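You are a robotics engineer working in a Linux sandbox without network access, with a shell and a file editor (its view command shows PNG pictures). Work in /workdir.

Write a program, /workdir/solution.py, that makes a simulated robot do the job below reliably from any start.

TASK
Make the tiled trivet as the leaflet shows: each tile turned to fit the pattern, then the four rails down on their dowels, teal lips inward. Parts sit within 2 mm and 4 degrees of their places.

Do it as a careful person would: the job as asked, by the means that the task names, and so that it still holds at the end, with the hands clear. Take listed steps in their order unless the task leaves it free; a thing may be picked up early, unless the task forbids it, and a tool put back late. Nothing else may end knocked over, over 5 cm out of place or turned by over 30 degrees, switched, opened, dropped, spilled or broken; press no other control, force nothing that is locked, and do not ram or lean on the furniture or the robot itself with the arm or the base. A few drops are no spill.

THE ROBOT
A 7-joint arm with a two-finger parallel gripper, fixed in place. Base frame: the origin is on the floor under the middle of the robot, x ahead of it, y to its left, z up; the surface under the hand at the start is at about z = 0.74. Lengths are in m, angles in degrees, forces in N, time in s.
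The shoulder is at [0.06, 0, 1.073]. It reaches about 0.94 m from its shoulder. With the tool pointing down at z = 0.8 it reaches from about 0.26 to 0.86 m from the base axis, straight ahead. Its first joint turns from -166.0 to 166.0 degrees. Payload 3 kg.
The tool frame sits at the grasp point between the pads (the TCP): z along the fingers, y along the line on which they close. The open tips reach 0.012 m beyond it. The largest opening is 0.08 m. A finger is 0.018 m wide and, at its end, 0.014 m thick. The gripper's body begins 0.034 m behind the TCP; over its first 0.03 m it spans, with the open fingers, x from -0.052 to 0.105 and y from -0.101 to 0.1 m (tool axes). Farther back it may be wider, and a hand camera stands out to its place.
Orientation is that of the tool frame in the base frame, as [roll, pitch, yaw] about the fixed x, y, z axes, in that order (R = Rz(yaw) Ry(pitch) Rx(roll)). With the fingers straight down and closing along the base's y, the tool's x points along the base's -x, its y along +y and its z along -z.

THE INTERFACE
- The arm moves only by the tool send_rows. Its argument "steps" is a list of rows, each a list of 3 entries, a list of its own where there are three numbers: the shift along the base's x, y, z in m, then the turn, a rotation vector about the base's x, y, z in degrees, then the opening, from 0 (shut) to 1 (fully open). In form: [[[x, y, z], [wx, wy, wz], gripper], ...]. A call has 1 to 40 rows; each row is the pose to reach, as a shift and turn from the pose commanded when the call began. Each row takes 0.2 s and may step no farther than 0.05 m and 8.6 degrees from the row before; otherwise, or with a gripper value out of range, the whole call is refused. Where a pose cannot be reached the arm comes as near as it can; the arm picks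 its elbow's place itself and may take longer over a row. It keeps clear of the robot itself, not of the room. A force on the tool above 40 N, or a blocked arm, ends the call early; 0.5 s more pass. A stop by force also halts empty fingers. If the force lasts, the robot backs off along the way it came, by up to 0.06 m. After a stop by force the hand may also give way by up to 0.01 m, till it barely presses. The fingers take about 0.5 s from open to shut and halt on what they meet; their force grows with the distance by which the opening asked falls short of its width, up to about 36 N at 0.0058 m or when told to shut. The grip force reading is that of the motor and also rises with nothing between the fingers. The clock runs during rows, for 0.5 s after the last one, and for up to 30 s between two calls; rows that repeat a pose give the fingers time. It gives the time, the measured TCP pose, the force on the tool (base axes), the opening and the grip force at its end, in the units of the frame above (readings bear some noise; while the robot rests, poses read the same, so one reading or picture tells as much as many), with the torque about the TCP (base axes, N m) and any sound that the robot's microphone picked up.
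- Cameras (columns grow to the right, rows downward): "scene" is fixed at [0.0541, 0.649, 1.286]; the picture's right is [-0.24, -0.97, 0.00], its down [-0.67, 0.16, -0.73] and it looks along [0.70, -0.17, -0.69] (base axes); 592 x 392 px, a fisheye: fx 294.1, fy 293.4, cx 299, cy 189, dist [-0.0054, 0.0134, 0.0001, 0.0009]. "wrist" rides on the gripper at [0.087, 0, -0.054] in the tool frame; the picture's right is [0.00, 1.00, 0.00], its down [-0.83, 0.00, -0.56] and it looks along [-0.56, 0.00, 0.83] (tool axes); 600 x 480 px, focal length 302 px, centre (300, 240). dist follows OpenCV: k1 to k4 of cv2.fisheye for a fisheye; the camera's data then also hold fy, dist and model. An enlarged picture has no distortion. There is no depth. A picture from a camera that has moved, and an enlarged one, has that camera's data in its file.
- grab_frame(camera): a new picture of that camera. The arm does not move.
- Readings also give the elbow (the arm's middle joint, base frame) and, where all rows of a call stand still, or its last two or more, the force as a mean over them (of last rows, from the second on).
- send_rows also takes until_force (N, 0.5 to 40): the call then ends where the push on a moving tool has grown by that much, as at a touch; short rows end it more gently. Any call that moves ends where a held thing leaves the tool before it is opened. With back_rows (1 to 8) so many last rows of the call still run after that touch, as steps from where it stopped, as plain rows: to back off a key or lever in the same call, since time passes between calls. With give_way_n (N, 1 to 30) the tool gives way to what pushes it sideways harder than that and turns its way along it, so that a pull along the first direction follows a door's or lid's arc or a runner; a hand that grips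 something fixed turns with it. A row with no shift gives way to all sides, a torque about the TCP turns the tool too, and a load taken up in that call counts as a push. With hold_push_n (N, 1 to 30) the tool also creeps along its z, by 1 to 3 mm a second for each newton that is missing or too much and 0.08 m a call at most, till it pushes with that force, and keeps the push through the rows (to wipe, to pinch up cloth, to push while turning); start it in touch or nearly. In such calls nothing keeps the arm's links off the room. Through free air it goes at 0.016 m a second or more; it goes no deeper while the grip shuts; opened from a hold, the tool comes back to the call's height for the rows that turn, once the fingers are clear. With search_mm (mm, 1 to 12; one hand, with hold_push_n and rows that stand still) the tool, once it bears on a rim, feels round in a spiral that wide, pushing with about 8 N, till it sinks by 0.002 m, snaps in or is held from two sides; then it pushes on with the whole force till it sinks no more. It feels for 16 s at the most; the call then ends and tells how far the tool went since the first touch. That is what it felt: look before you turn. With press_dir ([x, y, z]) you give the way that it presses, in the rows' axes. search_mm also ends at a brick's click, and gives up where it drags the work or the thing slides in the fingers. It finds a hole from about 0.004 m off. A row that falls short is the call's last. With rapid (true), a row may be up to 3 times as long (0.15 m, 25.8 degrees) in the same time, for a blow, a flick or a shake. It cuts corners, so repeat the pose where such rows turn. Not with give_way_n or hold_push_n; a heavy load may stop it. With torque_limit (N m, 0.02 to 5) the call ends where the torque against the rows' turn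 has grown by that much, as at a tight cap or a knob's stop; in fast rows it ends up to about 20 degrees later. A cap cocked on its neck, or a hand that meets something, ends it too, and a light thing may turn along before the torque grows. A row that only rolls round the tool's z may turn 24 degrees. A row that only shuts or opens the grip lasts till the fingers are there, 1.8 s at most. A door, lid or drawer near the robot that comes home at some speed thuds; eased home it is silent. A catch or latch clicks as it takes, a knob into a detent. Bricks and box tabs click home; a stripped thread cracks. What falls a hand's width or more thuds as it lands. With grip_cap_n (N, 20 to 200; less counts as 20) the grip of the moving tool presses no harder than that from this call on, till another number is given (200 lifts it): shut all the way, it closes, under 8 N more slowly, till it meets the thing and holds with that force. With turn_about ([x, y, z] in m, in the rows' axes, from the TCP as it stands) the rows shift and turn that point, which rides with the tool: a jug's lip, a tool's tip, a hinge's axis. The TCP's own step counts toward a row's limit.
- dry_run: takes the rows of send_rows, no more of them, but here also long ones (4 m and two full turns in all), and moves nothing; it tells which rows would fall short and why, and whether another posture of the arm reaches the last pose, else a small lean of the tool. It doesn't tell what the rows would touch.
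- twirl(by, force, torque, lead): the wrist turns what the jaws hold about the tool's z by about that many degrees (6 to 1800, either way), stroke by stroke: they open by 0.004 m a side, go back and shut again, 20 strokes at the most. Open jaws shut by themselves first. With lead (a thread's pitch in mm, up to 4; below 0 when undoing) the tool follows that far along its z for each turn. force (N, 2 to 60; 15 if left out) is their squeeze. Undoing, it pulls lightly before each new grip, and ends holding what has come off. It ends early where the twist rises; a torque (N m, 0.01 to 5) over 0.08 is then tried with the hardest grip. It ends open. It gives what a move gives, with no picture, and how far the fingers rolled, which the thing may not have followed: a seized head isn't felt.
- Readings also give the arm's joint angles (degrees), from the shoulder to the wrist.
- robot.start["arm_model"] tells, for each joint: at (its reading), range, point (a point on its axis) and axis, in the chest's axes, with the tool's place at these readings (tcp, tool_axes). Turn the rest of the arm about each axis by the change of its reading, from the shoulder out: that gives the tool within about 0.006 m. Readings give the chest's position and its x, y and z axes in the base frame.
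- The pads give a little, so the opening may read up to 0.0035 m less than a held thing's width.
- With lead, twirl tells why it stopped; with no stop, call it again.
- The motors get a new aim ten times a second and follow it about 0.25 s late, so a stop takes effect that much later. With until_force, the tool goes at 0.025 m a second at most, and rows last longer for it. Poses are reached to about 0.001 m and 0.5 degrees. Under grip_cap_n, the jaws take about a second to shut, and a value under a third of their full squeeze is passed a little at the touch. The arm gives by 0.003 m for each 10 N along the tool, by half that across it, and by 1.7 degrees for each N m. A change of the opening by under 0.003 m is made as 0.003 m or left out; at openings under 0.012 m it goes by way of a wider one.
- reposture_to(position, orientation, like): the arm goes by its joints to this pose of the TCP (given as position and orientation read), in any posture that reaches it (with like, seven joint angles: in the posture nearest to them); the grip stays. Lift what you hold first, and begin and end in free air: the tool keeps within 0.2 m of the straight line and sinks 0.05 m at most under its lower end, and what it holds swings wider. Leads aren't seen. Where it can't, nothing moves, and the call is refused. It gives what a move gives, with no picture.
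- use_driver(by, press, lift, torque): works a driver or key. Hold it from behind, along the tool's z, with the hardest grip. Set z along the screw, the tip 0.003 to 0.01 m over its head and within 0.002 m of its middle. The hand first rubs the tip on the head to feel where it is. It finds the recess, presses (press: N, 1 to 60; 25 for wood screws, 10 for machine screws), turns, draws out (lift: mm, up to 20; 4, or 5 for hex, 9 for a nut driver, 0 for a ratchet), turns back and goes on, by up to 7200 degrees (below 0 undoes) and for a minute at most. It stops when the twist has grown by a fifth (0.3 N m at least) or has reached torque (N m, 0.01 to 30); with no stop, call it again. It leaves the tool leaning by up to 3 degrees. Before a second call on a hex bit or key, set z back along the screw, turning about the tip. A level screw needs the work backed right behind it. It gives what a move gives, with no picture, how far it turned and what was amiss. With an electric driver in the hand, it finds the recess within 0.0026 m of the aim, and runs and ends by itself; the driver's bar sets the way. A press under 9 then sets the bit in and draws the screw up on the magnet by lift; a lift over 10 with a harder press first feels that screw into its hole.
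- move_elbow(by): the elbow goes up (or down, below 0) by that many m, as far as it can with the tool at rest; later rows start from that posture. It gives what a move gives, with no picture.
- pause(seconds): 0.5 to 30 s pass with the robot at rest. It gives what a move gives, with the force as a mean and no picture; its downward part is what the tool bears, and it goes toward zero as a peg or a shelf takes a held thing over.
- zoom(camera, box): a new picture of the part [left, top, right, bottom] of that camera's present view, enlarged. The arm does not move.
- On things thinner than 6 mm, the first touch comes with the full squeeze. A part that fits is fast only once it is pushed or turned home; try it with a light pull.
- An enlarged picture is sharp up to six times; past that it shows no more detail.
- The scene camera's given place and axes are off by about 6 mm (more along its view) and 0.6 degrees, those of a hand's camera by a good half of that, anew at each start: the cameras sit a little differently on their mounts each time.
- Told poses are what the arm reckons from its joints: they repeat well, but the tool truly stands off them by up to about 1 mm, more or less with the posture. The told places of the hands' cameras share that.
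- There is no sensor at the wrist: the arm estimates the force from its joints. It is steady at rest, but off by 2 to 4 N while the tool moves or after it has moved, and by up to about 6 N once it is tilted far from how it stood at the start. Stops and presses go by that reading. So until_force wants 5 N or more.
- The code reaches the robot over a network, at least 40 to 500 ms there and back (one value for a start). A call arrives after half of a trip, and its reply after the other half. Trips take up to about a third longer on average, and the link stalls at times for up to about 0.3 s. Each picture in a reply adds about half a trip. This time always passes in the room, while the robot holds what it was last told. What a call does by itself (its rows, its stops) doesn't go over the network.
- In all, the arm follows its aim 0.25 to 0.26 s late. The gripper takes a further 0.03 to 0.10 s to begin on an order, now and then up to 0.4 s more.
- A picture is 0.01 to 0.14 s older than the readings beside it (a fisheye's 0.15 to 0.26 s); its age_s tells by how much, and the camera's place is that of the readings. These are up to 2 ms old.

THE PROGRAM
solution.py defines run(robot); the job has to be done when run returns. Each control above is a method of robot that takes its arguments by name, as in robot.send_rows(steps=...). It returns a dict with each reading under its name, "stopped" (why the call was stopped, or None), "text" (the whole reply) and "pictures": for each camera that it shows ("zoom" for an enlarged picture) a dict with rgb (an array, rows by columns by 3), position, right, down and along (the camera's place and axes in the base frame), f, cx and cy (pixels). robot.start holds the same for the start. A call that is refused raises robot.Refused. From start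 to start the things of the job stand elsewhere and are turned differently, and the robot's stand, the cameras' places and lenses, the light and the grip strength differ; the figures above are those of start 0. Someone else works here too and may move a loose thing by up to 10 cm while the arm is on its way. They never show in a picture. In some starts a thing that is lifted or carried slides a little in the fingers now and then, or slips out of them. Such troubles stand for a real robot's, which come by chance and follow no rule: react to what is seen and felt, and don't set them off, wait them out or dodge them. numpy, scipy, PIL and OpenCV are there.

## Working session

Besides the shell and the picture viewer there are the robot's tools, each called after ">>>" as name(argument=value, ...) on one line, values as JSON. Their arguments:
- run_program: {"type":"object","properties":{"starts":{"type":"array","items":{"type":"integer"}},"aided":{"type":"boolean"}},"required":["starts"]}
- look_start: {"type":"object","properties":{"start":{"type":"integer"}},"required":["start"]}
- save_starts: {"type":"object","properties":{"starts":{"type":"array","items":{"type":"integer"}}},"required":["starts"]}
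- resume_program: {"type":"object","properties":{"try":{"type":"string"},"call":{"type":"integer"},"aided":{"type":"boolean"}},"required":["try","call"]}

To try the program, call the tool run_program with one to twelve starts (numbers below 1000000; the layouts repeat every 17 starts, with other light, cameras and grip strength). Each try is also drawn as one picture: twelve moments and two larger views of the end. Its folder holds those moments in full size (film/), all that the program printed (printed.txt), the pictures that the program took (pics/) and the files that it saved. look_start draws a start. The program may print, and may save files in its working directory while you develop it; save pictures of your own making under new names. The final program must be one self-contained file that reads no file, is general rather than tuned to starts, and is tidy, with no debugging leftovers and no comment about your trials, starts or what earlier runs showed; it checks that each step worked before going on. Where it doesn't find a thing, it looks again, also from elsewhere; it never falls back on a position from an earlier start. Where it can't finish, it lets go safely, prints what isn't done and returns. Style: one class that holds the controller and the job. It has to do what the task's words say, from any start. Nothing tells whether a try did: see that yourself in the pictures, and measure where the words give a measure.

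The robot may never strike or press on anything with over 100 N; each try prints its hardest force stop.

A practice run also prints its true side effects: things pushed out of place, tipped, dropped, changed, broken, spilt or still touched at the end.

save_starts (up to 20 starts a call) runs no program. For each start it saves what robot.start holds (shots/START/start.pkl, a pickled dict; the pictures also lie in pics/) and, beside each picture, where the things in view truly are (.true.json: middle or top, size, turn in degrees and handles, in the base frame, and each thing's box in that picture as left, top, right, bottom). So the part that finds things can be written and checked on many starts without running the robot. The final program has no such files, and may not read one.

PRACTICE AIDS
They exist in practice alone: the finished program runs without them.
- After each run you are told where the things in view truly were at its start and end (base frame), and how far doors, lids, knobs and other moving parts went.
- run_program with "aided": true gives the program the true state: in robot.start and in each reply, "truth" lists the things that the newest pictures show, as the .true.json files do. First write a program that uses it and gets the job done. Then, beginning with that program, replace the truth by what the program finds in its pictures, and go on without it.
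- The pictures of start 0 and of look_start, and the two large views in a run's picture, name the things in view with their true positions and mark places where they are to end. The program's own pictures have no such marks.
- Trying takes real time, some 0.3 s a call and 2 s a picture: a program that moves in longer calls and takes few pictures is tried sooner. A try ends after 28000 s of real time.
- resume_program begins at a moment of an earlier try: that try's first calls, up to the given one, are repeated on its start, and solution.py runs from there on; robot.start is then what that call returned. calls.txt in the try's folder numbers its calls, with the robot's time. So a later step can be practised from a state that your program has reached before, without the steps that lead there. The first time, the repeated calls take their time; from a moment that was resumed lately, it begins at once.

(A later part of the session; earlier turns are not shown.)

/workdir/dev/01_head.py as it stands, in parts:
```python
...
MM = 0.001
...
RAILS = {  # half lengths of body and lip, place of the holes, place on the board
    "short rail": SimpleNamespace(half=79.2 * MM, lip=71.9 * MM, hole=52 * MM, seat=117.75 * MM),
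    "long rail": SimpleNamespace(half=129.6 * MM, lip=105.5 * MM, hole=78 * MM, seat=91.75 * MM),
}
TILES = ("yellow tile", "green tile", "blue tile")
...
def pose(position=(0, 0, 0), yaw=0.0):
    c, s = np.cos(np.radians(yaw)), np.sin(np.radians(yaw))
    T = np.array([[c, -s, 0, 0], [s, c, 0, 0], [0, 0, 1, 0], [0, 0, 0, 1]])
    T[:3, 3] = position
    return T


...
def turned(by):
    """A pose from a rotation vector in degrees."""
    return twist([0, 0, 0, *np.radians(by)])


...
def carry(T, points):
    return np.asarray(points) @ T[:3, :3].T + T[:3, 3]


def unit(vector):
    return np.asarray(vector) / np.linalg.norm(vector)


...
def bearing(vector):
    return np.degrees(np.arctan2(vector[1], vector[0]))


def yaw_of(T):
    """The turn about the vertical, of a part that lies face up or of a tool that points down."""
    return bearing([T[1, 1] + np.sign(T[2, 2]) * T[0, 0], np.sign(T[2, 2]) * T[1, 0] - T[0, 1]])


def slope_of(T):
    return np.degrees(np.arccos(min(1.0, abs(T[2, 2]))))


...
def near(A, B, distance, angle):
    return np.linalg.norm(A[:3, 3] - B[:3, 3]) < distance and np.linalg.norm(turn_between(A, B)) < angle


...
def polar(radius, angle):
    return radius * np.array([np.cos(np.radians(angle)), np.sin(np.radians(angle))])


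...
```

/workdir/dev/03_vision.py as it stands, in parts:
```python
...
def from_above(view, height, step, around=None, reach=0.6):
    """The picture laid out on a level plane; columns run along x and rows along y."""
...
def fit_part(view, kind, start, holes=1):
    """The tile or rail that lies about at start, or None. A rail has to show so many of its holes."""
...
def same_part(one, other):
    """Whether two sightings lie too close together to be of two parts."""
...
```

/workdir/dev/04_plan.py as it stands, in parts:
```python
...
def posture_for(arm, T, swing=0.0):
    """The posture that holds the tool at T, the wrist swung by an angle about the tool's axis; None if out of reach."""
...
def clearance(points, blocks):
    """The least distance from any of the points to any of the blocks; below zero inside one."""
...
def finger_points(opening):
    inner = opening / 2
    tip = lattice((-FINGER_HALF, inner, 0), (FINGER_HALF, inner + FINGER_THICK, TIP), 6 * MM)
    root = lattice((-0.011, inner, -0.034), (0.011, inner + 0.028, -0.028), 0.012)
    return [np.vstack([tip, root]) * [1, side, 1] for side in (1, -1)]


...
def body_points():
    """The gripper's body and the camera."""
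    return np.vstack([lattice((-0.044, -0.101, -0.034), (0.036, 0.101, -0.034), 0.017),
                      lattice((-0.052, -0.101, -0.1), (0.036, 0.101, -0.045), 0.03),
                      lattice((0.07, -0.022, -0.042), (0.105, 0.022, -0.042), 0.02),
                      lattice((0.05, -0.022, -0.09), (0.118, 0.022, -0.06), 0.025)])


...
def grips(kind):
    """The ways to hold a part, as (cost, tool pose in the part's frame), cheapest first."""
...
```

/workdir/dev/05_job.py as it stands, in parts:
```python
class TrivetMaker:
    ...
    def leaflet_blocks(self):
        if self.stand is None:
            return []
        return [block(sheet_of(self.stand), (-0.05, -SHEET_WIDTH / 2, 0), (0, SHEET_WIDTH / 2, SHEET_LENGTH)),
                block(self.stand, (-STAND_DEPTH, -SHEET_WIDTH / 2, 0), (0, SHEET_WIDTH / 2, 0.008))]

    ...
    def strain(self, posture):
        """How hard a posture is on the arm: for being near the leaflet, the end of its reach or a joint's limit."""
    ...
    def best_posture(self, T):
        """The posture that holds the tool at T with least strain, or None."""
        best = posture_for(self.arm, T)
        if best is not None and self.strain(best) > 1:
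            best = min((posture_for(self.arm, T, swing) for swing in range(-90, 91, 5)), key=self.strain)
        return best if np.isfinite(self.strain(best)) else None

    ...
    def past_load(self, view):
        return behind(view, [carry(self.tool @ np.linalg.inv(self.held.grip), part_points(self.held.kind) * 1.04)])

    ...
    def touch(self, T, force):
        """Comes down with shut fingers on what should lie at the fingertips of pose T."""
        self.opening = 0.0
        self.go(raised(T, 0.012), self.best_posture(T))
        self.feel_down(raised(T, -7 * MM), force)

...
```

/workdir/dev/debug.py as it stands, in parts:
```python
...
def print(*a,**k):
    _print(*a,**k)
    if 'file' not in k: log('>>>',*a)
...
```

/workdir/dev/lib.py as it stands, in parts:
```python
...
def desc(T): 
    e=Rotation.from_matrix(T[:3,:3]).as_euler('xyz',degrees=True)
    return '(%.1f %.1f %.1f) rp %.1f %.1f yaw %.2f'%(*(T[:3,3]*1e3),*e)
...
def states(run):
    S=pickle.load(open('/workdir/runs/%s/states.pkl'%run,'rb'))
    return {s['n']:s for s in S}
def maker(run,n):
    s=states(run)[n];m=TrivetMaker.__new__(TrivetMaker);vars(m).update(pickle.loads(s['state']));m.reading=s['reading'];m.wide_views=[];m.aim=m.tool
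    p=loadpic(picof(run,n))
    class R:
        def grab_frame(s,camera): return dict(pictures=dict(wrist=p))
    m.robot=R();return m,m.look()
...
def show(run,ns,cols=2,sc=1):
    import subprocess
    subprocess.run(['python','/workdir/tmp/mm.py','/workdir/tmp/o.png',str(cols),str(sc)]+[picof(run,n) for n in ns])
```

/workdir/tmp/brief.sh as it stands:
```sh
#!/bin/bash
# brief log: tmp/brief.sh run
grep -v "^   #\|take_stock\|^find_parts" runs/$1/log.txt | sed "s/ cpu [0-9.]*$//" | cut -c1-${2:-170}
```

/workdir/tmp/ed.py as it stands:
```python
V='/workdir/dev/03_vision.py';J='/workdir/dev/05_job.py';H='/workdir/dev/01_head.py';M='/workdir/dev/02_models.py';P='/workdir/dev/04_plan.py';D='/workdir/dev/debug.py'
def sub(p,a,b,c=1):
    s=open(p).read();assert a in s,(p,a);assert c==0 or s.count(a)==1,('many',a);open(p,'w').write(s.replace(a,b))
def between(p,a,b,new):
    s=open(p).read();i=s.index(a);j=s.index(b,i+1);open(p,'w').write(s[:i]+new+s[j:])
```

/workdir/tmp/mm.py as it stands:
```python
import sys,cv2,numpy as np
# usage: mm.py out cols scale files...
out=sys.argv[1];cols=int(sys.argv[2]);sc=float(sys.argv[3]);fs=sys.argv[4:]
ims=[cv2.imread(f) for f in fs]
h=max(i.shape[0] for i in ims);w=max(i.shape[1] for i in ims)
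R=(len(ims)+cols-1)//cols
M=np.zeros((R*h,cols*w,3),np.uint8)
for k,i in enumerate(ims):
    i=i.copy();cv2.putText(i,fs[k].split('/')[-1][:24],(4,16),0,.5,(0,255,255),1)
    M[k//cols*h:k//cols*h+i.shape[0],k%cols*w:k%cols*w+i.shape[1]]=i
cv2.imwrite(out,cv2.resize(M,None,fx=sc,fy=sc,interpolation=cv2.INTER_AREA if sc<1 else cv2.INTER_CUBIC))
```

```bash
cd /workdir; tmp/brief.sh 019_start55 200 | tail -60; cat tmp/b3.py; cat tmp/b5.py; ls runs/019_start55
```

```text
   boardfit score 0.83 support 0.81 n 220 doubt 0.08
measure_board (True, '(472.8 586.6 760.1 | 0.0 0.0 135.39)')
measure_grip (True, '(16.3 0.4 6.9 | 179.6 -0.1 -179.68)')
   boardfit score 1.00 support 0.92 n 30 doubt 1.02
   boardfit score 0.87 support 0.87 n 204 doubt 0.08
measure_board (True, '(472.7 586.8 760.4 | 0.0 0.0 135.37)')
release at (0.3 -0.3 4.7 | -2.3 -0.1 -0.09)
   boardfit score 0.90 support 0.77 n 61 doubt 0.41
measure_board (True, '(472.8 586.8 760.4 | 0.0 0.0 135.33)')
sits_well (np.True_, '(-0.4 0.2 0.3 | -0.3 0.1 0.20)')
sits_well (np.True_, '(-0.4 0.2 0.3 | -0.3 0.1 0.20)')
>>> blue tile: in place
choose ('blue tile', '(584.4 294.4 759.9 | 0.0 0.0 -41.77)', 'grip', '(0.0 16.0 7.3 | y-90 s0)', 'cost 3.3 q [  17.   40.   12.  110.  -15.   31. -188.]')
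take ('(584.2 294.1 759.7 | 0.0 0.0 -41.72)', 'grip', '(-0.1 15.9 7.2 | 179.9 0.1 90.12)')
measure_grip (True, '(0.5 16.3 7.3 | 179.8 0.1 89.93)')
   boardfit score 0.85 support 0.83 n 61 doubt 0.32
measure_board (True, '(474.0 587.0 760.8 | 0.0 0.0 135.40)')
measure_grip (True, '(0.5 16.3 7.3 | 179.8 0.1 89.92)')
   boardfit score 0.89 support 0.87 n 57 doubt 0.39
measure_board (True, '(474.0 586.5 761.0 | 0.0 0.0 135.42)')
release at (-0.2 -0.2 6.5 | -0.2 0.1 -0.24)
   boardfit score 0.94 support 0.89 n 78 doubt 0.52
measure_board (True, '(474.5 587.2 760.7 | 0.0 0.0 135.35)')
sits_well (np.True_, '(0.1 -0.2 -0.0 | 0.1 -0.0 0.19)')
sits_well (np.True_, '(0.1 -0.2 -0.0 | 0.1 -0.0 0.19)')
>>> blue tile: in place
choose ('blue tile', '(528.9 239.2 759.8 | 0.0 0.0 47.68)', 'grip', '(16.0 -0.0 7.3 | y180 s0)', 'cost 4.2 q [  10.   33.   15.  126.  -21.   23. -185.]')
take ('(528.8 238.8 759.7 | 0.0 0.0 47.50)', 'grip', '(16.7 0.3 7.6 | 180.0 0.1 -0.20)')
measure_grip (True, '(16.6 -0.4 7.8 | 179.8 0.1 -0.64)')
   boardfit score 0.95 support 0.91 n 59 doubt 0.38
measure_board (True, '(474.0 585.5 760.2 | 0.0 0.0 135.37)')
measure_grip (True, '(16.6 -0.4 7.8 | 179.8 0.1 -0.64)')
   boardfit score 0.98 support 0.96 n 44 doubt 0.33
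   boardfit score 0.82 support 0.82 n 276 doubt 0.13
measure_board (True, '(473.0 586.3 760.4 | 0.0 0.0 135.33)')
release at (-0.0 0.0 6.1 | -0.3 0.1 0.00)
   boardfit score 0.80 support 0.76 n 83 doubt 0.93
   boardfit score 0.82 support 0.77 n 443 doubt 0.12
measure_board (True, '(473.3 586.4 760.2 | 0.0 0.0 135.32)')
sits_well (np.True_, '(0.2 0.3 0.4 | 0.2 -0.1 0.02)')
sits_well (np.True_, '(0.2 0.3 0.4 | 0.2 -0.1 0.02)')
>>> blue tile: in place
choose ('blue tile', '(611.4 153.0 758.9 | -4.5 16.5 -60.33)', 'grip', '(-0.0 -12.0 7.7 | y90 s20)', 'cost 17.9 q [  4.  45.  10.  98.   0.  66. -20.]')
   ROOM arm 99 hand 24
>>> blue tile: a blue tile lies too awkwardly to be gripped
>>> blue tile: none can be gripped
>>> blue tile: none can be gripped
>>> blue tile: none can be gripped
>>> blue tile: none can be gripped
>>> blue tile: none can be gripped
>>> blue tile: none can be gripped
choose ('blue tile', '(611.3 152.0 759.0 | -5.0 16.6 -60.23)', 'grip', '(-0.0 -12.0 7.7 | y90 s20)', 'cost 17.6 q [  4.  45.  10.  97.   0.  67. -21.]')
   ROOM arm 100 hand 24
>>> blue tile: a blue tile lies too awkwardly to be gripped
choose ('blue tile', '(611.1 152.1 758.9 | -4.5 16.1 -60.18)', 'grip', '(0.0 12.0 7.3 | y-90 s0)', 'cost 15.9 q [ -20.   46.   33.  110.  -15.   42. -191.]')
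   ROOM arm 61 hand 25
>>> blue tile: a blue tile lies too awkwardly to be gripped
>>> blue tile: none can be gripped
>>> Stopped: a blue tile could not be put in its place. Not in place: blue tile, short rail, short rail, long rail, long rail
cpu total 154.605619791
exec(open('/workdir/dev/lib.py').read())
run='017_start36';S=states(run);n=list(S)[-3]
m,v=maker(run,n)
for p in m.loose: print(p.kind,desc(p.T),p.doubt)
part=[p for p in m.loose if p.kind=='green tile'][0]
blocks=m.blocks(part.T,part);fingers=np.vstack(finger_points(.056))
seen=set()
for cost,g in grips(part.kind):
    T=part.T@g
    if posture_for(m.arm,T) is None: continue
    rows=[]
    for sw in range(-100,101,5):
        p=posture_for(m.arm,T,sw)
        if p is not None: rows.append((round(m.arm_room(p)*1e3),sw,round(p.swivel),round(p.spare),round(p.stretch,3)))
    rows.sort(reverse=True)
    print('yaw %.0f slope %.0f'%(yaw_of(T),slope_of(T)),np.round(g[:3,3]*1e3),'fing %.1f body %.1f'%(clearance(carry(T,fingers),blocks)*1e3,clearance(carry(T,body_points()),blocks)*1e3),rows[:2],[r for r in rows if abs(r[2])<65 and r[3]>8][:1])
exec(open('/workdir/dev/lib.py').read())
def test(run,n):
    m,v=maker(run,n);print(run,n)
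    for seat in m.seats:
        if seat.taken is None:
            t=time.time();p=m.best_grasp([q for q in m.loose if q.kind==seat.kind],seat)
            if p is None: print(seat.kind,'NONE');seat.taken=seat.place;continue
            m.loose=without(m.loose,[p.part]);r=m.plan_release(p.grip,seat);seat.taken=seat.place
            print(seat.kind,np.round(p.part.T[:2,3]*1e3),'grip',np.round(p.grip[:2,3]*1e3),'s%.0f cost %.1f'%(slope_of(p.grip),p.cost),np.round(p.posture.joints),'room %.0f'%(m.room(p.posture)*1e3),r and 'drop %.1f lean %.0f'%(r.drop*1e3,slope_of(r.T@np.linalg.inv(p.grip))),'cpu %.1f'%(time.time()-t))
for run in sys.argv[1:]:
    S=states(run);ns=[n for n in S if len(pickle.loads(S[n]['state'])['mats'])]
    test(run,ns[0])
calls.txt
film
film.png
log.txt
pics
printed.txt
solution.py
states.pkl
```

```bash
cd /workdir; cat > tmp/c1.py <<'E'
exec(open('/workdir/dev/lib.py').read())
run='019_start55';S=states(run);ns=list(S);print(ns[-30:])
for n in ns[-30:]:
    st=pickle.loads(S[n]['state'])
    print(n,[(p.kind,desc(p.T),round(p.doubt*1e3,2)) for p in st['loose'] if p.kind in TILES], desc(st['stand']))
E
python tmp/c1.py | cut -c1-220; grep -n "find_parts" runs/019_start55/log.txt | cut -c1-2000
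```

```text
[180, 186, 188, 193, 196, 201, 203, 208, 210, 213, 215, 217, 219, 221, 223, 225, 227, 229, 231, 233, 235, 237, 239, 241, 244, 246, 248, 251, 253, 257]
180 [('blue tile', '(611.3 151.9 758.7) rp -4.4 16.3 yaw -60.21', 0.71), ('blue tile', '(528.9 239.2 759.8) rp 0.0 0.0 yaw 47.68', 0.48), ('blue tile', '(584.4 294.4 759.9) rp 0.0 0.0 yaw -41.77', 0.5)] (539.6 154.1 740.
186 [('blue tile', '(611.3 151.9 758.7) rp -4.4 16.3 yaw -60.21', 0.71), ('blue tile', '(528.9 239.2 759.8) rp 0.0 0.0 yaw 47.68', 0.48)] (539.6 154.1 740.3) rp 0.0 0.0 yaw 45.75
188 [('blue tile', '(611.3 151.9 758.7) rp -4.4 16.3 yaw -60.21', 0.71), ('blue tile', '(528.9 239.2 759.8) rp 0.0 0.0 yaw 47.68', 0.48)] (539.6 154.1 740.3) rp 0.0 0.0 yaw 45.75
193 [('blue tile', '(611.3 151.9 758.7) rp -4.4 16.3 yaw -60.21', 0.71), ('blue tile', '(528.9 239.2 759.8) rp 0.0 0.0 yaw 47.68', 0.48)] (539.6 154.1 740.3) rp 0.0 0.0 yaw 45.75
196 [('blue tile', '(611.3 151.9 758.7) rp -4.4 16.3 yaw -60.21', 0.71), ('blue tile', '(528.9 239.2 759.8) rp 0.0 0.0 yaw 47.68', 0.48)] (539.6 154.1 740.3) rp 0.0 0.0 yaw 45.75
201 [('blue tile', '(611.4 153.0 758.9) rp -4.5 16.5 yaw -60.33', 1.04)] (539.6 154.1 740.3) rp 0.0 0.0 yaw 45.75
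203 [('blue tile', '(611.4 153.0 758.9) rp -4.5 16.5 yaw -60.33', 1.04)] (539.6 154.1 740.3) rp 0.0 0.0 yaw 45.75
208 [('blue tile', '(611.4 153.0 758.9) rp -4.5 16.5 yaw -60.33', 1.04)] (539.6 154.1 740.3) rp 0.0 0.0 yaw 45.75
210 [('blue tile', '(611.4 153.0 758.9) rp -4.5 16.5 yaw -60.33', 1.04)] (539.6 154.1 740.3) rp 0.0 0.0 yaw 45.75
213 [('blue tile', '(611.1 152.3 758.8) rp -4.4 16.5 yaw -60.13', 0.65)] (539.6 154.1 740.3) rp 0.0 0.0 yaw 45.75
215 [('blue tile', '(611.1 152.3 758.8) rp -4.4 16.5 yaw -60.13', 0.65)] (539.6 154.1 740.3) rp 0.0 0.0 yaw 45.75
217 [('blue tile', '(611.1 152.3 758.8) rp -4.4 16.5 yaw -60.13', 0.65)] (539.6 154.1 740.3) rp 0.0 0.0 yaw 45.75
219 [('blue tile', '(611.1 152.3 758.8) rp -4.4 16.5 yaw -60.13', 0.65)] (539.6 154.1 740.3) rp 0.0 0.0 yaw 45.75
221 [('blue tile', '(611.1 152.3 758.8) rp -4.4 16.5 yaw -60.13', 0.65)] (539.6 154.1 740.3) rp 0.0 0.0 yaw 45.75
223 [('blue tile', '(611.1 152.3 758.8) rp -4.4 16.5 yaw -60.13', 0.65)] (539.6 154.1 740.3) rp 0.0 0.0 yaw 45.75
225 [('blue tile', '(611.1 152.3 758.8) rp -4.4 16.5 yaw -60.13', 0.65)] (539.6 154.1 740.3) rp 0.0 0.0 yaw 45.75
227 [('blue tile', '(611.1 152.3 758.8) rp -4.4 16.5 yaw -60.13', 0.65)] (539.6 154.1 740.3) rp 0.0 0.0 yaw 45.75
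229 [('blue tile', '(611.1 152.3 758.8) rp -4.4 16.5 yaw -60.13', 0.65)] (539.6 154.1 740.3) rp 0.0 0.0 yaw 45.75
231 [('blue tile', '(611.1 152.3 758.8) rp -4.4 16.5 yaw -60.13', 0.65)] (539.6 154.1 740.3) rp 0.0 0.0 yaw 45.75
233 [('blue tile', '(611.1 152.3 758.8) rp -4.4 16.5 yaw -60.13', 0.65)] (539.6 154.1 740.3) rp 0.0 0.0 yaw 45.75
235 [('blue tile', '(611.1 152.3 758.8) rp -4.4 16.5 yaw -60.13', 0.65)] (539.6 154.1 740.3) rp 0.0 0.0 yaw 45.75
237 [('blue tile', '(611.1 152.3 758.8) rp -4.4 16.5 yaw -60.13', 0.65)] (539.6 154.1 740.3) rp 0.0 0.0 yaw 45.75
239 [('blue tile', '(611.1 152.3 758.8) rp -4.4 16.5 yaw -60.13', 0.65)] (539.6 154.1 740.3) rp 0.0 0.0 yaw 45.75
241 [('blue tile', '(611.3 152.0 759.0) rp -5.0 16.6 yaw -60.23', 1.22)] (539.6 154.1 740.3) rp 0.0 0.0 yaw 45.75
244 [('blue tile', '(611.2 152.3 758.8) rp -4.3 16.6 yaw -60.02', 0.67)] (539.6 154.1 740.3) rp 0.0 0.0 yaw 45.75
246 [('blue tile', '(611.2 152.3 758.8) rp -4.3 16.6 yaw -60.02', 0.67)] (539.6 154.1 740.3) rp 0.0 0.0 yaw 45.75
248 [('blue tile', '(611.1 152.1 758.9) rp -4.5 16.1 yaw -60.18', 1.2)] (539.6 154.1 740.3) rp 0.0 0.0 yaw 45.75
251 [('blue tile', '(611.1 152.4 758.8) rp -4.2 16.3 yaw -60.08', 0.47)] (539.6 154.1 740.3) rp 0.0 0.0 yaw 45.75
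253 [('blue tile', '(611.1 152.4 758.8) rp -4.2 16.3 yaw -60.08', 0.47)] (539.6 154.1 740.3) rp 0.0 0.0 yaw 45.75
257 [('blue tile', '(611.1 152.4 758.8) rp -4.2 16.3 yaw -60.08', 0.47)] (539.6 154.1 740.3) rp 0.0 0.0 yaw 45.75
38:find_parts ('(539.6 154.1 740.3 | 0.0 0.0 45.75)', 'lo(272.3 699.8 764.1 | 0.0 0.0 -136.66) d0.29; lo(190.3 787.0 763.7 | 0.0 0.0 -136.66) d0.49; sh(231.5 743.0 764.0 | 0.0 0.0 -136.59) d0.70; sh(149.9 830.0 764.0 | 0.0 0.0 -135.61) d1.52; bl(612.1 151.8 758.6 | -4.7 16.3 -60.33) d2.06; bl(529.5 237.7 759.2 | 0.0 0.0 47.72) d2.38; gr(639.2 348.4 760.3 | 0.0 0.0 -44.47) d2.69; bl(584.2 293.3 758.9 | 0.0 0.0 -41.74) d2.86; bl(528.8 348.1 759.1 | 0.0 0.0 44.89) d3.13; gr(474.2 292.6 759.3 | 0.0 0.0 43.49) d3.20; ye(640.1 238.5 761.3 | 0.0 0.0 133.50) d3.04; gr(719.4 404.5 759.2 | 0.0 0.0 118.50) d3.22; gr(638.4 459.0 759.3 | 0.0 0.0 138.18) d3.48; gr(592.2 403.5 759.4 | 0.0 0.0 -177.76) d3.60; gr(746.2 523.3 751.7 | 0.0 0.0 173.92) d3.81; ye(734.6 267.8 759.9 | 8.6 -8.6 92.15) d4.92', [('(618.9 330.3 740.3 | 0.0 0.0 46.33)', array([0.16528911, 0.11583221, 0.009     ])), ('(212.9 762.9 740.3 | 0.0 0.0 43.34)', array([0.14168844, 0.11747791, 0.009     ]))]) cpu 30.7
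```

```bash
cd /workdir; cat > tmp/c2.py <<'E'
exec(open('/workdir/dev/lib.py').read())
show('019_start55',[208,251,213,244],2,1)
E
python tmp/c2.py; ls shots/4 shots/4/pics; python - <<'E'
import json,glob
for f in glob.glob('/workdir/shots/4/pics/*scene*.true.json'):
    d=json.load(open(f))
    print(json.dumps(d)[:3500])
E
```

```text
shots/4:
pics
start.pkl

shots/4/pics:
000_scene.json
000_scene.png
000_scene.true.json
000_wrist.json
000_wrist.png
000_wrist.true.json
{"time_s": 0.0, "things": [{"name": "blue tile", "centre": [0.61, 0.154, 0.753], "size": [0.048, 0.048, 0.01], "yaw": 119.0, "tilt": 17, "foot_top_z": [0.74, 0.767], "box": [189, 147, 209, 167]}, {"name": "green tile", "centre": [0.639, 0.349, 0.754], "size": [0.048, 0.048, 0.01], "yaw": 45.0, "tilt": 0, "foot_top_z": [0.749, 0.759], "box": [178, 210, 202, 235]}, {"name": "green tile", "centre": [0.593, 0.404, 0.754], "size": [0.048, 0.048, 0.01], "yaw": -88.0, "tilt": 0, "foot_top_z": [0.749, 0.759], "box": [198, 228, 220, 252]}, {"name": "blue tile", "centre": [0.529, 0.349, 0.754], "size": [0.048, 0.048, 0.01], "yaw": -136.0, "tilt": 0, "foot_top_z": [0.749, 0.759], "box": [218, 203, 245, 228]}, {"name": "green tile", "centre": [0.748, 0.525, 0.745], "size": [0.048, 0.048, 0.01], "yaw": -97.0, "tilt": 0, "foot_top_z": [0.74, 0.75], "box": [145, 283, 167, 305]}, {"name": "yellow tile", "centre": [0.639, 0.239, 0.754], "size": [0.048, 0.048, 0.01], "yaw": 43.0, "tilt": 0, "foot_top_z": [0.749, 0.759], "box": [178, 174, 200, 197]}, {"name": "yellow tile", "centre": [0.734, 0.269, 0.752], "size": [0.048, 0.048, 0.01], "yaw": 3.0, "tilt": 12, "foot_top_z": [0.74, 0.764], "box": [150, 190, 167, 211]}, {"name": "green tile", "centre": [0.72, 0.404, 0.754], "size": [0.048, 0.048, 0.01], "yaw": -151.0, "tilt":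 0, "foot_top_z": [0.749, 0.759], "box": [150, 233, 175, 260]}, {"name": "blue tile", "centre": [0.584, 0.294, 0.754], "size": [0.048, 0.048, 0.01], "yaw": 138.0, "tilt": 0, "foot_top_z": [0.749, 0.759], "box": [197, 188, 221, 212]}, {"name": "green tile", "centre": [0.474, 0.294, 0.754], "size": [0.048, 0.048, 0.01], "yaw": 133.0, "tilt": 0, "foot_top_z": [0.749, 0.759], "box": [237, 181, 262, 205]}, {"name": "green tile", "centre": [0.639, 0.46, 0.754], "size": [0.048, 0.048, 0.01], "yaw": -132.0, "tilt": 0, "foot_top_z": [0.749, 0.759], "box": [178, 250, 207, 277]}, {"name": "blue tile", "centre": [0.529, 0.239, 0.754], "size": [0.048, 0.048, 0.01], "yaw": -133.0, "tilt": 0, "foot_top_z": [0.749, 0.759], "box": [216, 167, 240, 189]}, {"name": "long rail", "centre": [0.274, 0.697, 0.756], "size": [0.26, 0.031, 0.015], "yaw": -137.0, "tilt": 0, "foot_top_z": [0.749, 0.763], "box": [326, 287, 398, 387]}, {"name": "long rail", "centre": [0.192, 0.785, 0.756], "size": [0.26, 0.031, 0.015], "yaw": -137.0, "tilt": 0, "foot_top_z": [0.749, 0.763], "box": [367, 312, 438, 412]}, {"name": "short rail", "centre": [0.233, 0.741, 0.756], "size": [0.159, 0.031, 0.015], "yaw": -137.0, "tilt": 0, "foot_top_z": [0.749, 0.763], "box": [359, 318, 409, 382]}, {"name": "short rail", "centre": [0.152, 0.829, 0.756], "size": [0.159, 0.031, 0.015], "yaw": -137.0, "tilt": 0, "foot_top_z": [0.749, 0.763], "box": [400, 341, 448, 407]}]}
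```

View /workdir/tmp/o.png

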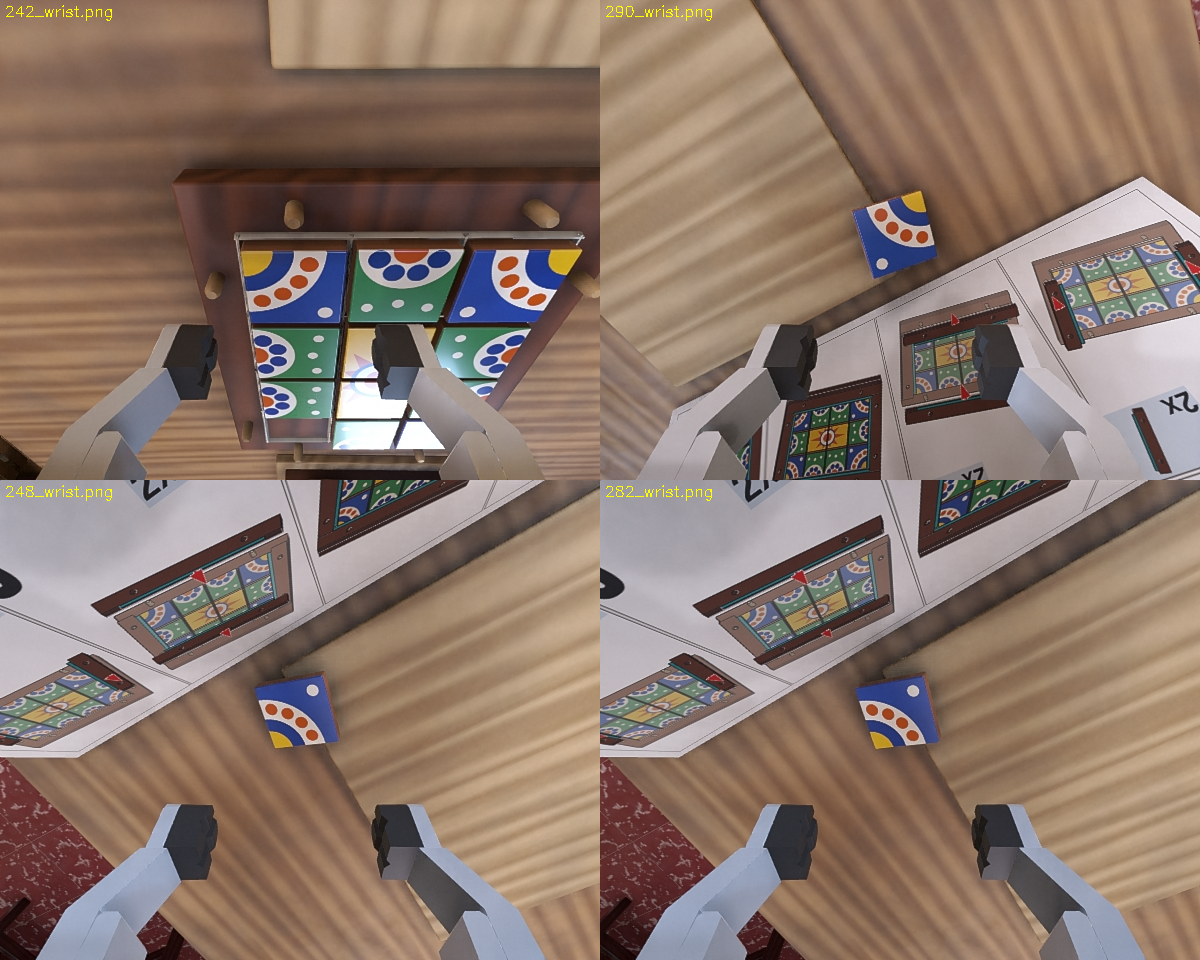

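```bash
cd /workdir; cat > tmp/c3.py <<'E'
exec(open('/workdir/dev/lib.py').read())
m,v=maker('019_start55',257)
part=[p for p in m.loose if p.kind=='blue tile'][0]
print(desc(np.linalg.inv(m.stand)@part.T), (np.linalg.inv(m.stand)@part.T)[:3,2])
blocks=m.blocks(part.T,part);fingers=np.vstack(finger_points(.056))
for cost,g in grips(part.kind):
    T=part.T@g
    if posture_for(m.arm,T) is None: continue
    f,b=clearance(carry(T,fingers),blocks),clearance(carry(T,body_points()),blocks)
    if b<-.004: continue
    p=m.best_posture(T)
    print('c%.1f yaw %.0f slope %.0f'%(cost,yaw_of(T),slope_of(T)),np.round(g[:3,3]*1e3),'s%.0f'%slope_of(g),'fing %.1f body %.1f leaf %.1f mat %.1f'%(f*1e3,b*1e3,clearance(carry(T,body_points()),m.leaflet_blocks())*1e3,clearance(carry(T,fingers),m.mats)*1e3),'strain %.1f'%m.strain(p))
E
python tmp/c3.py
```

```text
(48.6 -52.4 18.5) rp -4.2 16.3 yaw -105.82 [-0.00589381 -0.28952691  0.95715173]
c0.2 yaw -149 slope 17 [0. 7. 7.] s0 fing 1.0 body 1.0 leaf 1.0 mat 11.7 strain 0.8
c0.7 yaw -149 slope 17 [ 0. 12.  7.] s0 fing 0.7 body 5.0 leaf 5.0 mat 11.4 strain 0.8
c1.2 yaw 32 slope 22 [0. 0. 8.] s10 fing 0.7 body -3.8 leaf -3.8 mat 11.4 strain 0.1
c1.2 yaw -148 slope 22 [0. 0. 8.] s10 fing 0.7 body 5.4 leaf 5.4 mat 11.4 strain 0.7
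c1.3 yaw -149 slope 17 [ 0. 16.  7.] s0 fing 0.4 body 8.2 leaf 8.2 mat 11.1 strain 0.8
c1.5 yaw 32 slope 22 [0. 7. 8.] s10 fing 0.2 body 1.8 leaf 1.8 mat 10.9 strain 0.1
c1.5 yaw -148 slope 22 [-0. -7.  8.] s10 fing 1.2 body -0.2 leaf -0.2 mat 11.9 strain 0.7
c1.5 yaw -148 slope 22 [0. 7. 8.] s10 fing 0.2 body 11.0 leaf 11.0 mat 10.9 strain 0.7
c2.0 yaw 32 slope 22 [ 0. 12.  8.] s10 fing -0.1 body 5.8 leaf 5.8 mat 10.6 strain 0.1
c2.0 yaw -148 slope 22 [ 0. 12.  8.] s10 fing -0.1 body 15.0 leaf 15.0 mat 10.6 strain 0.6
c2.5 yaw 33 slope 29 [0. 0. 8.] s20 fing -0.0 body 9.9 leaf 13.1 mat 10.6 strain 0.0
c2.6 yaw 32 slope 22 [ 0. 16.  8.] s10 fing -0.4 body 9.0 leaf 9.0 mat 10.3 strain 0.1
c2.6 yaw -151 slope 17 [ 0. 16.  8.] s10 fing 0.6 body -1.8 leaf -1.8 mat 11.2 strain 6.3
c2.6 yaw -148 slope 22 [ 0. 16.  8.] s10 fing -0.4 body 18.2 leaf 18.2 mat 10.3 strain 0.6
c2.8 yaw 33 slope 29 [0. 7. 8.] s20 fing -0.5 body 9.4 leaf 18.7 mat 10.1 strain 0.0
c2.8 yaw 33 slope 29 [-0. -7.  8.] s20 fing 0.4 body 7.5 leaf 7.5 mat 11.1 strain 0.0
c3.1 yaw 32 slope 22 [ 0. 19.  8.] s10 fing -0.6 body 11.4 leaf 11.4 mat 10.1 strain 0.1
c3.2 yaw 33 slope 29 [ 0. 12.  8.] s20 fing -0.9 body 9.0 leaf 22.7 mat 9.8 strain 0.0
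c3.2 yaw 33 slope 29 [ -0. -12.   8.] s20 fing 0.8 body 3.5 leaf 3.5 mat 11.5 strain 0.0
c3.8 yaw 35 slope 37 [0. 0. 7.] s30 fing -0.8 body 0.2 leaf 26.8 mat 9.8 strain 0.0
c3.8 yaw 33 slope 29 [ 0. 16.  8.] s20 fing -1.2 body 8.8 leaf 25.9 mat 9.5 strain 0.0
c3.8 yaw 33 slope 29 [ -0. -16.   8.] s20 fing 1.1 body 0.3 leaf 0.3 mat 11.7 strain 0.0
c4.0 yaw 35 slope 37 [0. 7. 7.] s30 fing -1.3 body -0.3 leaf 32.4 mat 9.3 strain 0.0
c4.0 yaw 35 slope 37 [-0. -7.  7.] s30 fing -0.3 body 0.7 leaf 21.2 mat 10.3 strain 0.0
c4.3 yaw 33 slope 29 [ 0. 19.  8.] s20 fing -1.4 body 8.5 leaf 28.3 mat 9.3 strain 0.0
c4.5 yaw 35 slope 37 [ 0. 12.  7.] s30 fing -1.7 body -0.6 leaf 36.4 mat 9.0 strain 0.0
c4.5 yaw 35 slope 37 [ -0. -12.   7.] s30 fing 0.0 body 1.1 leaf 17.2 mat 10.7 strain 0.0
c4.6 yaw 36 slope 42 [-0. -7.  7.] s35 fing -0.2 body -3.8 leaf 25.1 mat 10.4 strain 0.0
c5.1 yaw 35 slope 37 [ 0. 16.  7.] s30 fing -1.9 body -0.9 leaf 39.6 mat 8.7 strain 0.0
c5.1 yaw 35 slope 37 [ -0. -16.   7.] s30 fing 0.3 body 1.4 leaf 14.0 mat 11.0 strain 0.0
c5.1 yaw 36 slope 42 [ -0. -12.   7.] s35 fing 0.1 body -3.5 leaf 21.1 mat 10.8 strain 0.0
c5.6 yaw 35 slope 37 [ 0. 19.  7.] s30 fing -2.2 body -1.1 leaf 42.0 mat 8.5 strain 0.0
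c5.6 yaw 122 slope 14 [-19.   0.   7.] s30 fing 14.0 body -3.9 leaf -3.9 mat 5.0 strain 0.2
c5.7 yaw 36 slope 42 [ -0. -16.   7.] s35 fing 0.4 body -3.2 leaf 17.9 mat 11.1 strain 0.0
c5.7 yaw 122 slope 19 [-16.   0.   7.] s35 fing 12.8 body -2.9 leaf -2.9 mat 3.8 strain 0.3
c6.2 yaw 122 slope 19 [-19.   0.   7.] s35 fing 13.6 body -1.8 leaf -1.8 mat 4.6 strain 0.3
c6.3 yaw 122 slope 24 [-16.   0.   7.] s40 fing 12.4 body -2.9 leaf -2.9 mat 3.4 strain 0.5
c6.8 yaw 122 slope 24 [-19.   0.   7.] s40 fing 13.3 body -1.8 leaf -1.8 mat 4.3 strain 0.5
```

```bash
cd /workdir; tmp/brief.sh 019_start60 160 | tail -22; cat > tmp/c2.py <<'E'
exec(open('/workdir/dev/lib.py').read())
print(list(states('019_start60'))[-70:])
show('019_start60',[287,289,291,293],2,1)
E
python tmp/c2.py
```

```text
measure_board (False, '(583.3 479.6 761.0 | 0.0 0.0 135.05)')
   boardfit score 0.00 support 0.00 n 0 doubt inf
   boardfit score 0.00 support 0.00 n 0 doubt inf
   boardfit score 0.00 support 0.00 n 0 doubt inf
   boardfit score 0.00 support 0.00 n 0 doubt inf
measure_board (False, '(583.3 479.6 761.0 | 0.0 0.0 135.05)')
   boardfit score 0.47 support 0.40 n 133 doubt 0.44
   boardfit score 0.89 support 0.86 n 781 doubt 0.17
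measure_board (True, '(580.3 479.4 760.0 | 0.0 0.0 135.08)')
   boardfit score 0.89 support 0.74 n 161 doubt 0.40
measure_board (True, '(580.6 478.5 760.4 | 0.0 0.0 135.09)')
   boardfit score 0.85 support 0.74 n 33 doubt 1.20
   boardfit score 0.92 support 0.91 n 588 doubt 0.56
measure_board (True, '(579.5 477.1 759.8 | 0.0 0.0 135.08)')
   boardfit score 0.74 support 0.67 n 84 doubt 0.74
   boardfit score 0.81 support 0.78 n 766 doubt 0.55
measure_board (True, '(581.6 478.0 760.0 | 0.0 0.0 135.05)')
   boardfit score 0.97 support 0.93 n 36 doubt 1.74
   boardfit score 0.87 support 0.86 n 658 doubt 0.55
measure_board (True, '(583.5 479.2 760.7 | 0.0 0.0 135.09)')
>>> Stopped: a short rail could not be put in its place. Not in place: short rail, long rail, long rail
cpu total 599.488886414
[289, 291, 293, 295, 297, 299, 301, 303, 305, 307, 309, 311, 313, 315, 317, 319, 321, 323, 325, 327, 329, 331, 333, 335, 337, 339, 341, 343, 345, 347, 349, 351, 353, 355, 357, 359, 361, 363, 365, 367, 369, 371, 373, 375, 377, 379, 381, 383, 385, 387, 389, 391, 393, 395, 397, 399, 401, 403, 405, 407, 409, 411, 413, 415, 417, 419, 421, 423, 425, 429]
```

View /workdir/tmp/o.png

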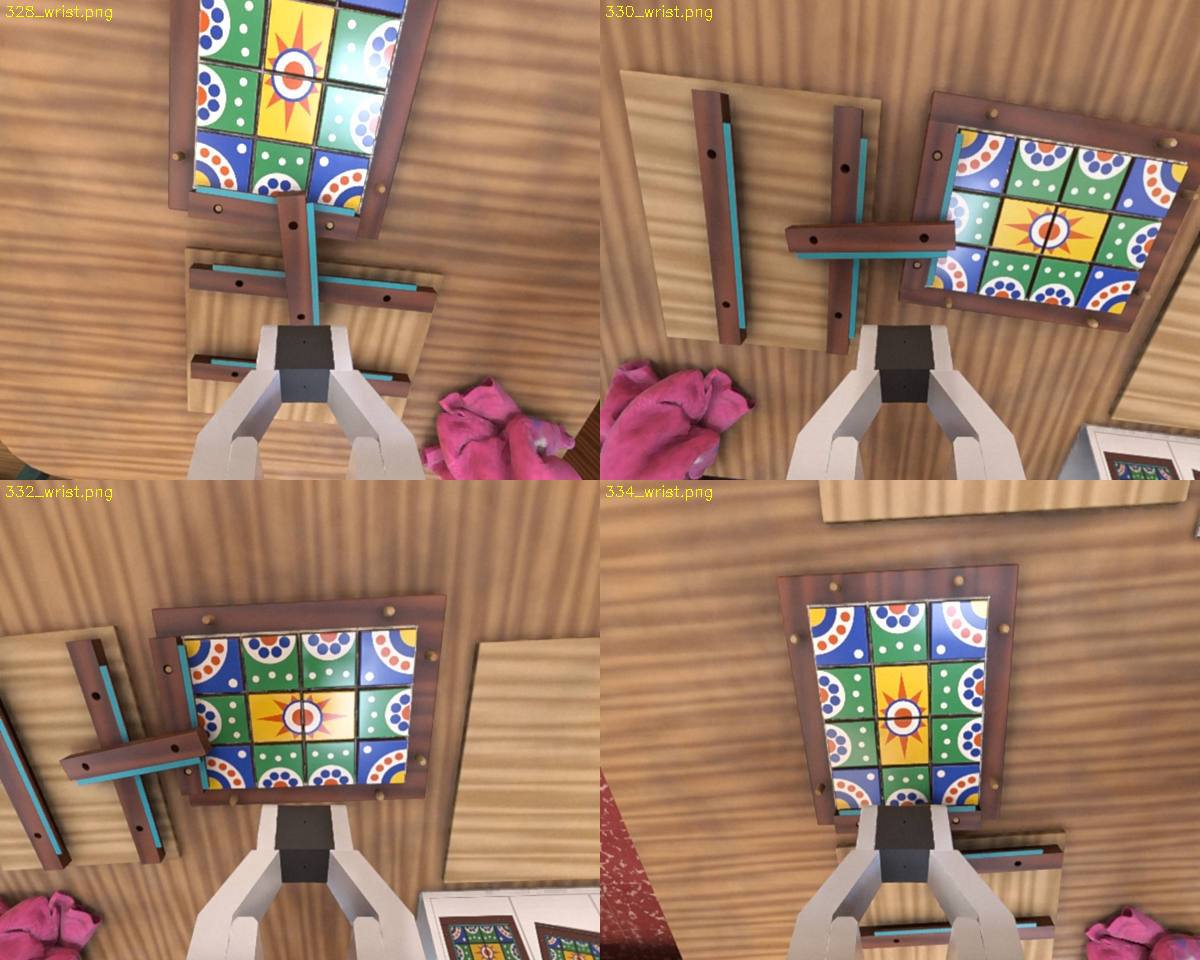

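```bash
cd /workdir; cp -r dev tmp/dev_019; cat > tmp/e1.py <<'E'
exec(open('/workdir/tmp/ed.py').read())
between(V,'def find_rails(','def same_part(','''def teal_strips(plan):
    """The two ends of each straight teal strip in a plan, also where strips touch."""
    red, green, blue = cv2.split(plan.rgb)
    teal = ((np.minimum(green, blue) - red) > 0.2 * green + 4) & plan.seen
    count, labels, stats, _ = cv2.connectedComponentsWithStats(teal.astype(np.uint8))
    normals = np.array([(*polar(1, angle), 0) for angle in range(180)])
    for label in np.flatnonzero(stats[1:count, cv2.CC_STAT_AREA] > 200) + 1:
        blob = rest = plan.points[labels == label]
        for _ in range(4):
            bands = np.round(normals @ (rest - rest[0]).T / (5 * MM)).astype(int)
            band = max((row == np.bincount(row - row.min()).argmax() + row.min() for row in bands), key=np.sum)
            strip = rest[band]
            for _ in range(3):
                middle = strip.mean(0)
                axes = np.linalg.svd(strip - middle, full_matrices=False)[2]
                strip = blob[np.abs((blob - middle) @ axes[1]) < 4.5 * MM]
            length = (strip - middle) @ axes[0]
            if np.ptp(length) > 0.1:
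                yield middle + np.outer([length.min(), length.max()], axes[0])
            rest = rest[np.abs((rest - middle) @ axes[1]) > 6 * MM]
            if len(rest) < 200 or np.ptp(length) < 0.06:
                break


def rail_guesses(view, ends, rise, lean):
    """The kinds and poses of rails whose lip may show between these ends; rise and lean tip them off the level."""
    eye = view.camera[:3, 3]
    for (kind, rail), flip in product(RAILS.items(), (1, -1)):
        first, last = eye + (ends[::flip] - eye) * (1 + np.outer([-rise, rise], rail.lip / (ends[0, 2] - eye[2])))
        along, seen = unit(last - first), np.linalg.norm(last - first) / 2
        spare = rail.lip - seen
        middles = [eye + ((first + last) / 2 - eye) * rail.lip / seen]
        middles += [first + along * rail.lip, last - along * rail.lip] if 3 * MM < abs(spare) < 0.03 else []
        for middle in middles:
            if -0.03 < middle[2] - ends[0, 2] < 0.045:
                T = pose(middle, bearing(along)) @ turned((0, -np.degrees(np.arcsin(along[2])), 0))
                yield kind, T @ turned((lean, 0, 0)) @ pose((0, -15.5 * MM, 0))


def find_rails(view, height, around, reach):
    plan = from_above(view, height, MM, around, reach)
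    rails = []
    for ends in teal_strips(plan) if plan else []:
        for rise, lean in ((0, 0), (0.2, 0), (-0.2, 0), (0, 20), (0, -20)):
            fits = [fit_part(view, kind, start, holes=2) for kind, start in rail_guesses(view, ends, rise, lean)]
            if any(fits):
                rails.append(max(filter(None, fits), key=lambda seen: seen.score))
                break
    return rails


''')
E
python tmp/e1.py; cat > tmp/c4.py <<'E'
exec(open('/workdir/dev/lib.py').read())
run=sys.argv[1]
for n in map(int,sys.argv[2:]):
    m,v=maker(run,n);t=time.time()
    plan=from_above(v,m.table+.022,MM,None,.3)
    print(n,[np.round(e[:,:2]*1e3).astype(int).tolist() for e in teal_strips(plan)],'%.1f'%(time.time()-t))
    for r in find_rails(v,m.table+.022,None,.3): print('   ',r.kind,desc(r.T),'%.2f %.2f'%(r.score,r.doubt*1e3))
    print('   cpu %.1f'%(time.time()-t))
E
python tmp/c4.py 019_start60 287 289 291 293 295 297 299
```

```text
287 [[[488, 528], [379, 598]], [[348, 492], [423, 574]]] 0.2
    short rail (440.6 578.0 782.3) rp -0.2 7.6 yaw 147.77 0.99 1.80
   cpu 1.4
289 [[[489, 513], [367, 602]], [[259, 573], [402, 731]]] 0.1
    short rail (441.2 578.3 782.7) rp 1.8 7.8 yaw 147.56 0.95 1.54
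    long rail (320.8 662.4 763.9) rp 0.4 0.4 yaw -132.67 1.00 0.90
   cpu 0.6
291 [[[475, 522], [361, 605]], [[347, 492], [417, 569]], [[273, 590], [368, 694]]] 0.1
    short rail (441.9 578.2 784.3) rp 1.5 8.4 yaw 147.77 1.00 2.51
   cpu 3.0
293 [] 0.1
   cpu 0.3
295 [] 0.1
   cpu 0.3
297 [[[498, 539], [373, 608]], [[350, 493], [430, 581]], [[261, 573], [402, 728]]] 0.2
    short rail (442.9 583.3 771.1) rp -0.6 3.9 yaw 149.91 0.99 7.46
    long rail (319.4 663.0 759.4) rp 0.3 0.6 yaw -132.77 1.00 8.28
   cpu 1.4
299 [[[352, 494], [432, 581]], [[264, 576], [339, 659]]] 0.1
    short rail (309.7 603.6 767.2) rp 0.5 14.7 yaw 47.54 0.67 8.54
   cpu 1.7
```

```bash
cd /workdir; nproc; cat > tmp/c5.py <<'E'
exec(open('/workdir/dev/lib.py').read())
from multiprocessing import Pool
cv2.setNumThreads(1)
def job(run):
    S=states(run);out=[]
    known=[]
    for n,s in S.items():
        st=pickle.loads(s['state'])
        known+=[(p.kind,p.T) for p in st['loose'] if p.kind in RAILS and p.doubt<1e-3]
        if st['board'] is not None: known+=[(q.kind,st['board']@q.place) for q in st['seats'] if q.kind in RAILS]
    for n in list(S)[10::2]:
        m,v=maker(run,n);t=time.time()
        if m.held is not None: v=m.past_load(v)
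        for r in find_rails(v,m.table+.022,None,.4):
            ok=any(k==r.kind and near(T,r.T,.012+2*r.doubt,12) for k,T in known)
            out.append((run,n,ok,r.kind,desc(r.T),r.score,r.doubt*1e3))
        out.append((run,n,None,time.time()-t))
    return out
runs=[d.split('/')[-1] for p in sys.argv[1:] for d in sorted(glob.glob('/workdir/runs/%s*'%p))]
with Pool(4) as P: R=sum(P.map(job,runs),[])
good=np.array([r[5] for r in R if r[2]]);print(len(good),np.percentile(good,[0,1,5,10,25,50]))
print('cpu',np.percentile([r[3] for r in R if r[2] is None],[50,90,100]))
for r in R:
    if r[2] is False: print(r[:2],r[3:5],'%.2f %.1f'%r[5:])
E
time OMP_NUM_THREADS=1 python tmp/c5.py 017 019
```

```text
2
66 [0.71428571 0.75591133 0.86799065 0.88794068 0.92474048 0.98245268]
cpu [ 0.40667868  5.1333951  16.52072072]
('017_start35', 221) ('short rail', '(627.1 246.2 765.1) rp -1.5 -0.2 yaw -171.29') 0.99 1.1
('017_start35', 258) ('short rail', '(610.0 365.4 764.2) rp -0.3 0.0 yaw -172.14') 0.96 0.2
('017_start35', 278) ('short rail', '(626.6 246.6 764.4) rp 0.2 0.0 yaw -172.15') 0.95 0.3
('017_start36', 111) ('short rail', '(654.3 238.5 762.7) rp -0.6 0.1 yaw -170.99') 0.99 1.5
('017_start38', 29) ('short rail', '(150.2 830.2 763.9) rp -0.2 -0.4 yaw -136.25') 1.00 1.2
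('017_start43', 29) ('short rail', '(410.4 660.8 764.0) rp 0.1 0.4 yaw 46.81') 1.00 2.3
('019_start53', 119) ('short rail', '(655.9 238.7 763.3) rp -0.8 0.2 yaw -171.17') 0.97 1.5
('019_start53', 292) ('long rail', '(646.2 297.7 763.7) rp 0.2 -0.1 yaw -170.65') 0.93 0.2
('019_start55', 26) ('short rail', '(149.9 830.0 764.0) rp -0.2 -0.6 yaw -135.61') 1.00 1.5
('019_start56', 209) ('short rail', '(617.2 298.4 763.3) rp 0.2 0.0 yaw 176.67') 0.93 0.3
('019_start56', 228) ('short rail', '(624.3 418.1 763.3) rp -0.4 -0.0 yaw 176.65') 0.96 0.3
('019_start56', 297) ('long rail', '(725.3 148.9 771.8) rp -0.6 -2.6 yaw -179.01') 0.65 4.7
('019_start60', 27) ('short rail', '(412.0 660.4 765.4) rp 0.3 0.8 yaw 46.52') 0.92 1.5
('019_start60', 258) ('short rail', '(411.6 661.0 763.6) rp 0.5 0.1 yaw 46.59') 0.95 0.2
('019_start60', 289) ('short rail', '(441.2 578.3 782.7) rp 1.8 7.8 yaw 147.56') 0.95 1.5
('019_start60', 297) ('short rail', '(442.9 583.3 771.1) rp -0.6 3.9 yaw 149.91') 0.99 7.5
('019_start60', 313) ('short rail', '(437.2 575.4 792.8) rp 1.7 4.7 yaw 149.65') 0.96 7.5
('019_start60', 313) ('short rail', '(309.5 603.6 767.8) rp 0.6 14.9 yaw 47.42') 0.63 9.2
('019_start60', 321) ('short rail', '(443.6 573.5 788.3) rp 2.6 9.2 yaw 147.35') 0.93 3.8
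('019_start60', 325) ('short rail', '(442.5 581.9 772.7) rp -0.6 5.3 yaw 149.19') 0.97 8.0
('019_start60', 341) ('short rail', '(439.1 576.7 789.1) rp 1.1 6.2 yaw 148.76') 0.97 7.1
('019_start60', 349) ('short rail', '(441.0 576.6 783.5) rp 1.6 8.4 yaw 147.67') 0.97 3.1
('019_start60', 353) ('short rail', '(442.5 582.5 773.0) rp -0.5 5.1 yaw 149.33') 0.96 8.0
('019_start60', 369) ('short rail', '(437.4 575.8 792.7) rp 1.7 4.9 yaw 149.55') 0.96 7.2
('019_start60', 369) ('short rail', '(301.5 596.3 774.3) rp -18.9 4.0 yaw 47.48') 0.66 12.5
('019_start60', 377) ('short rail', '(442.1 575.4 785.6) rp 2.6 8.7 yaw 147.55') 0.99 2.9
('019_start60', 381) ('short rail', '(443.5 584.8 767.7) rp -0.7 2.7 yaw 150.52') 0.95 7.5
('019_start60', 397) ('short rail', '(437.4 575.6 792.4) rp 1.5 5.1 yaw 149.39') 0.97 7.2
('019_start60', 409) ('short rail', '(443.0 583.6 770.5) rp -0.4 4.5 yaw 149.56') 0.97 8.1
('019_start60', 425) ('short rail', '(438.5 575.7 791.1) rp 1.6 5.4 yaw 149.26') 0.97 7.0
('019_start60', 425) ('short rail', '(387.3 558.4 776.7) rp -17.3 -0.9 yaw -132.94') 0.65 11.6
('019_start63', 224) ('short rail', '(646.7 197.1 763.3) rp -0.0 0.3 yaw 173.23') 0.95 0.2
('019_start63', 313) ('long rail', '(675.4 -190.7 766.7) rp -2.9 -2.7 yaw 1.43') 0.72 0.5
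real	3m7.939s
user	5m15.065s
sys	0m16.018s
```

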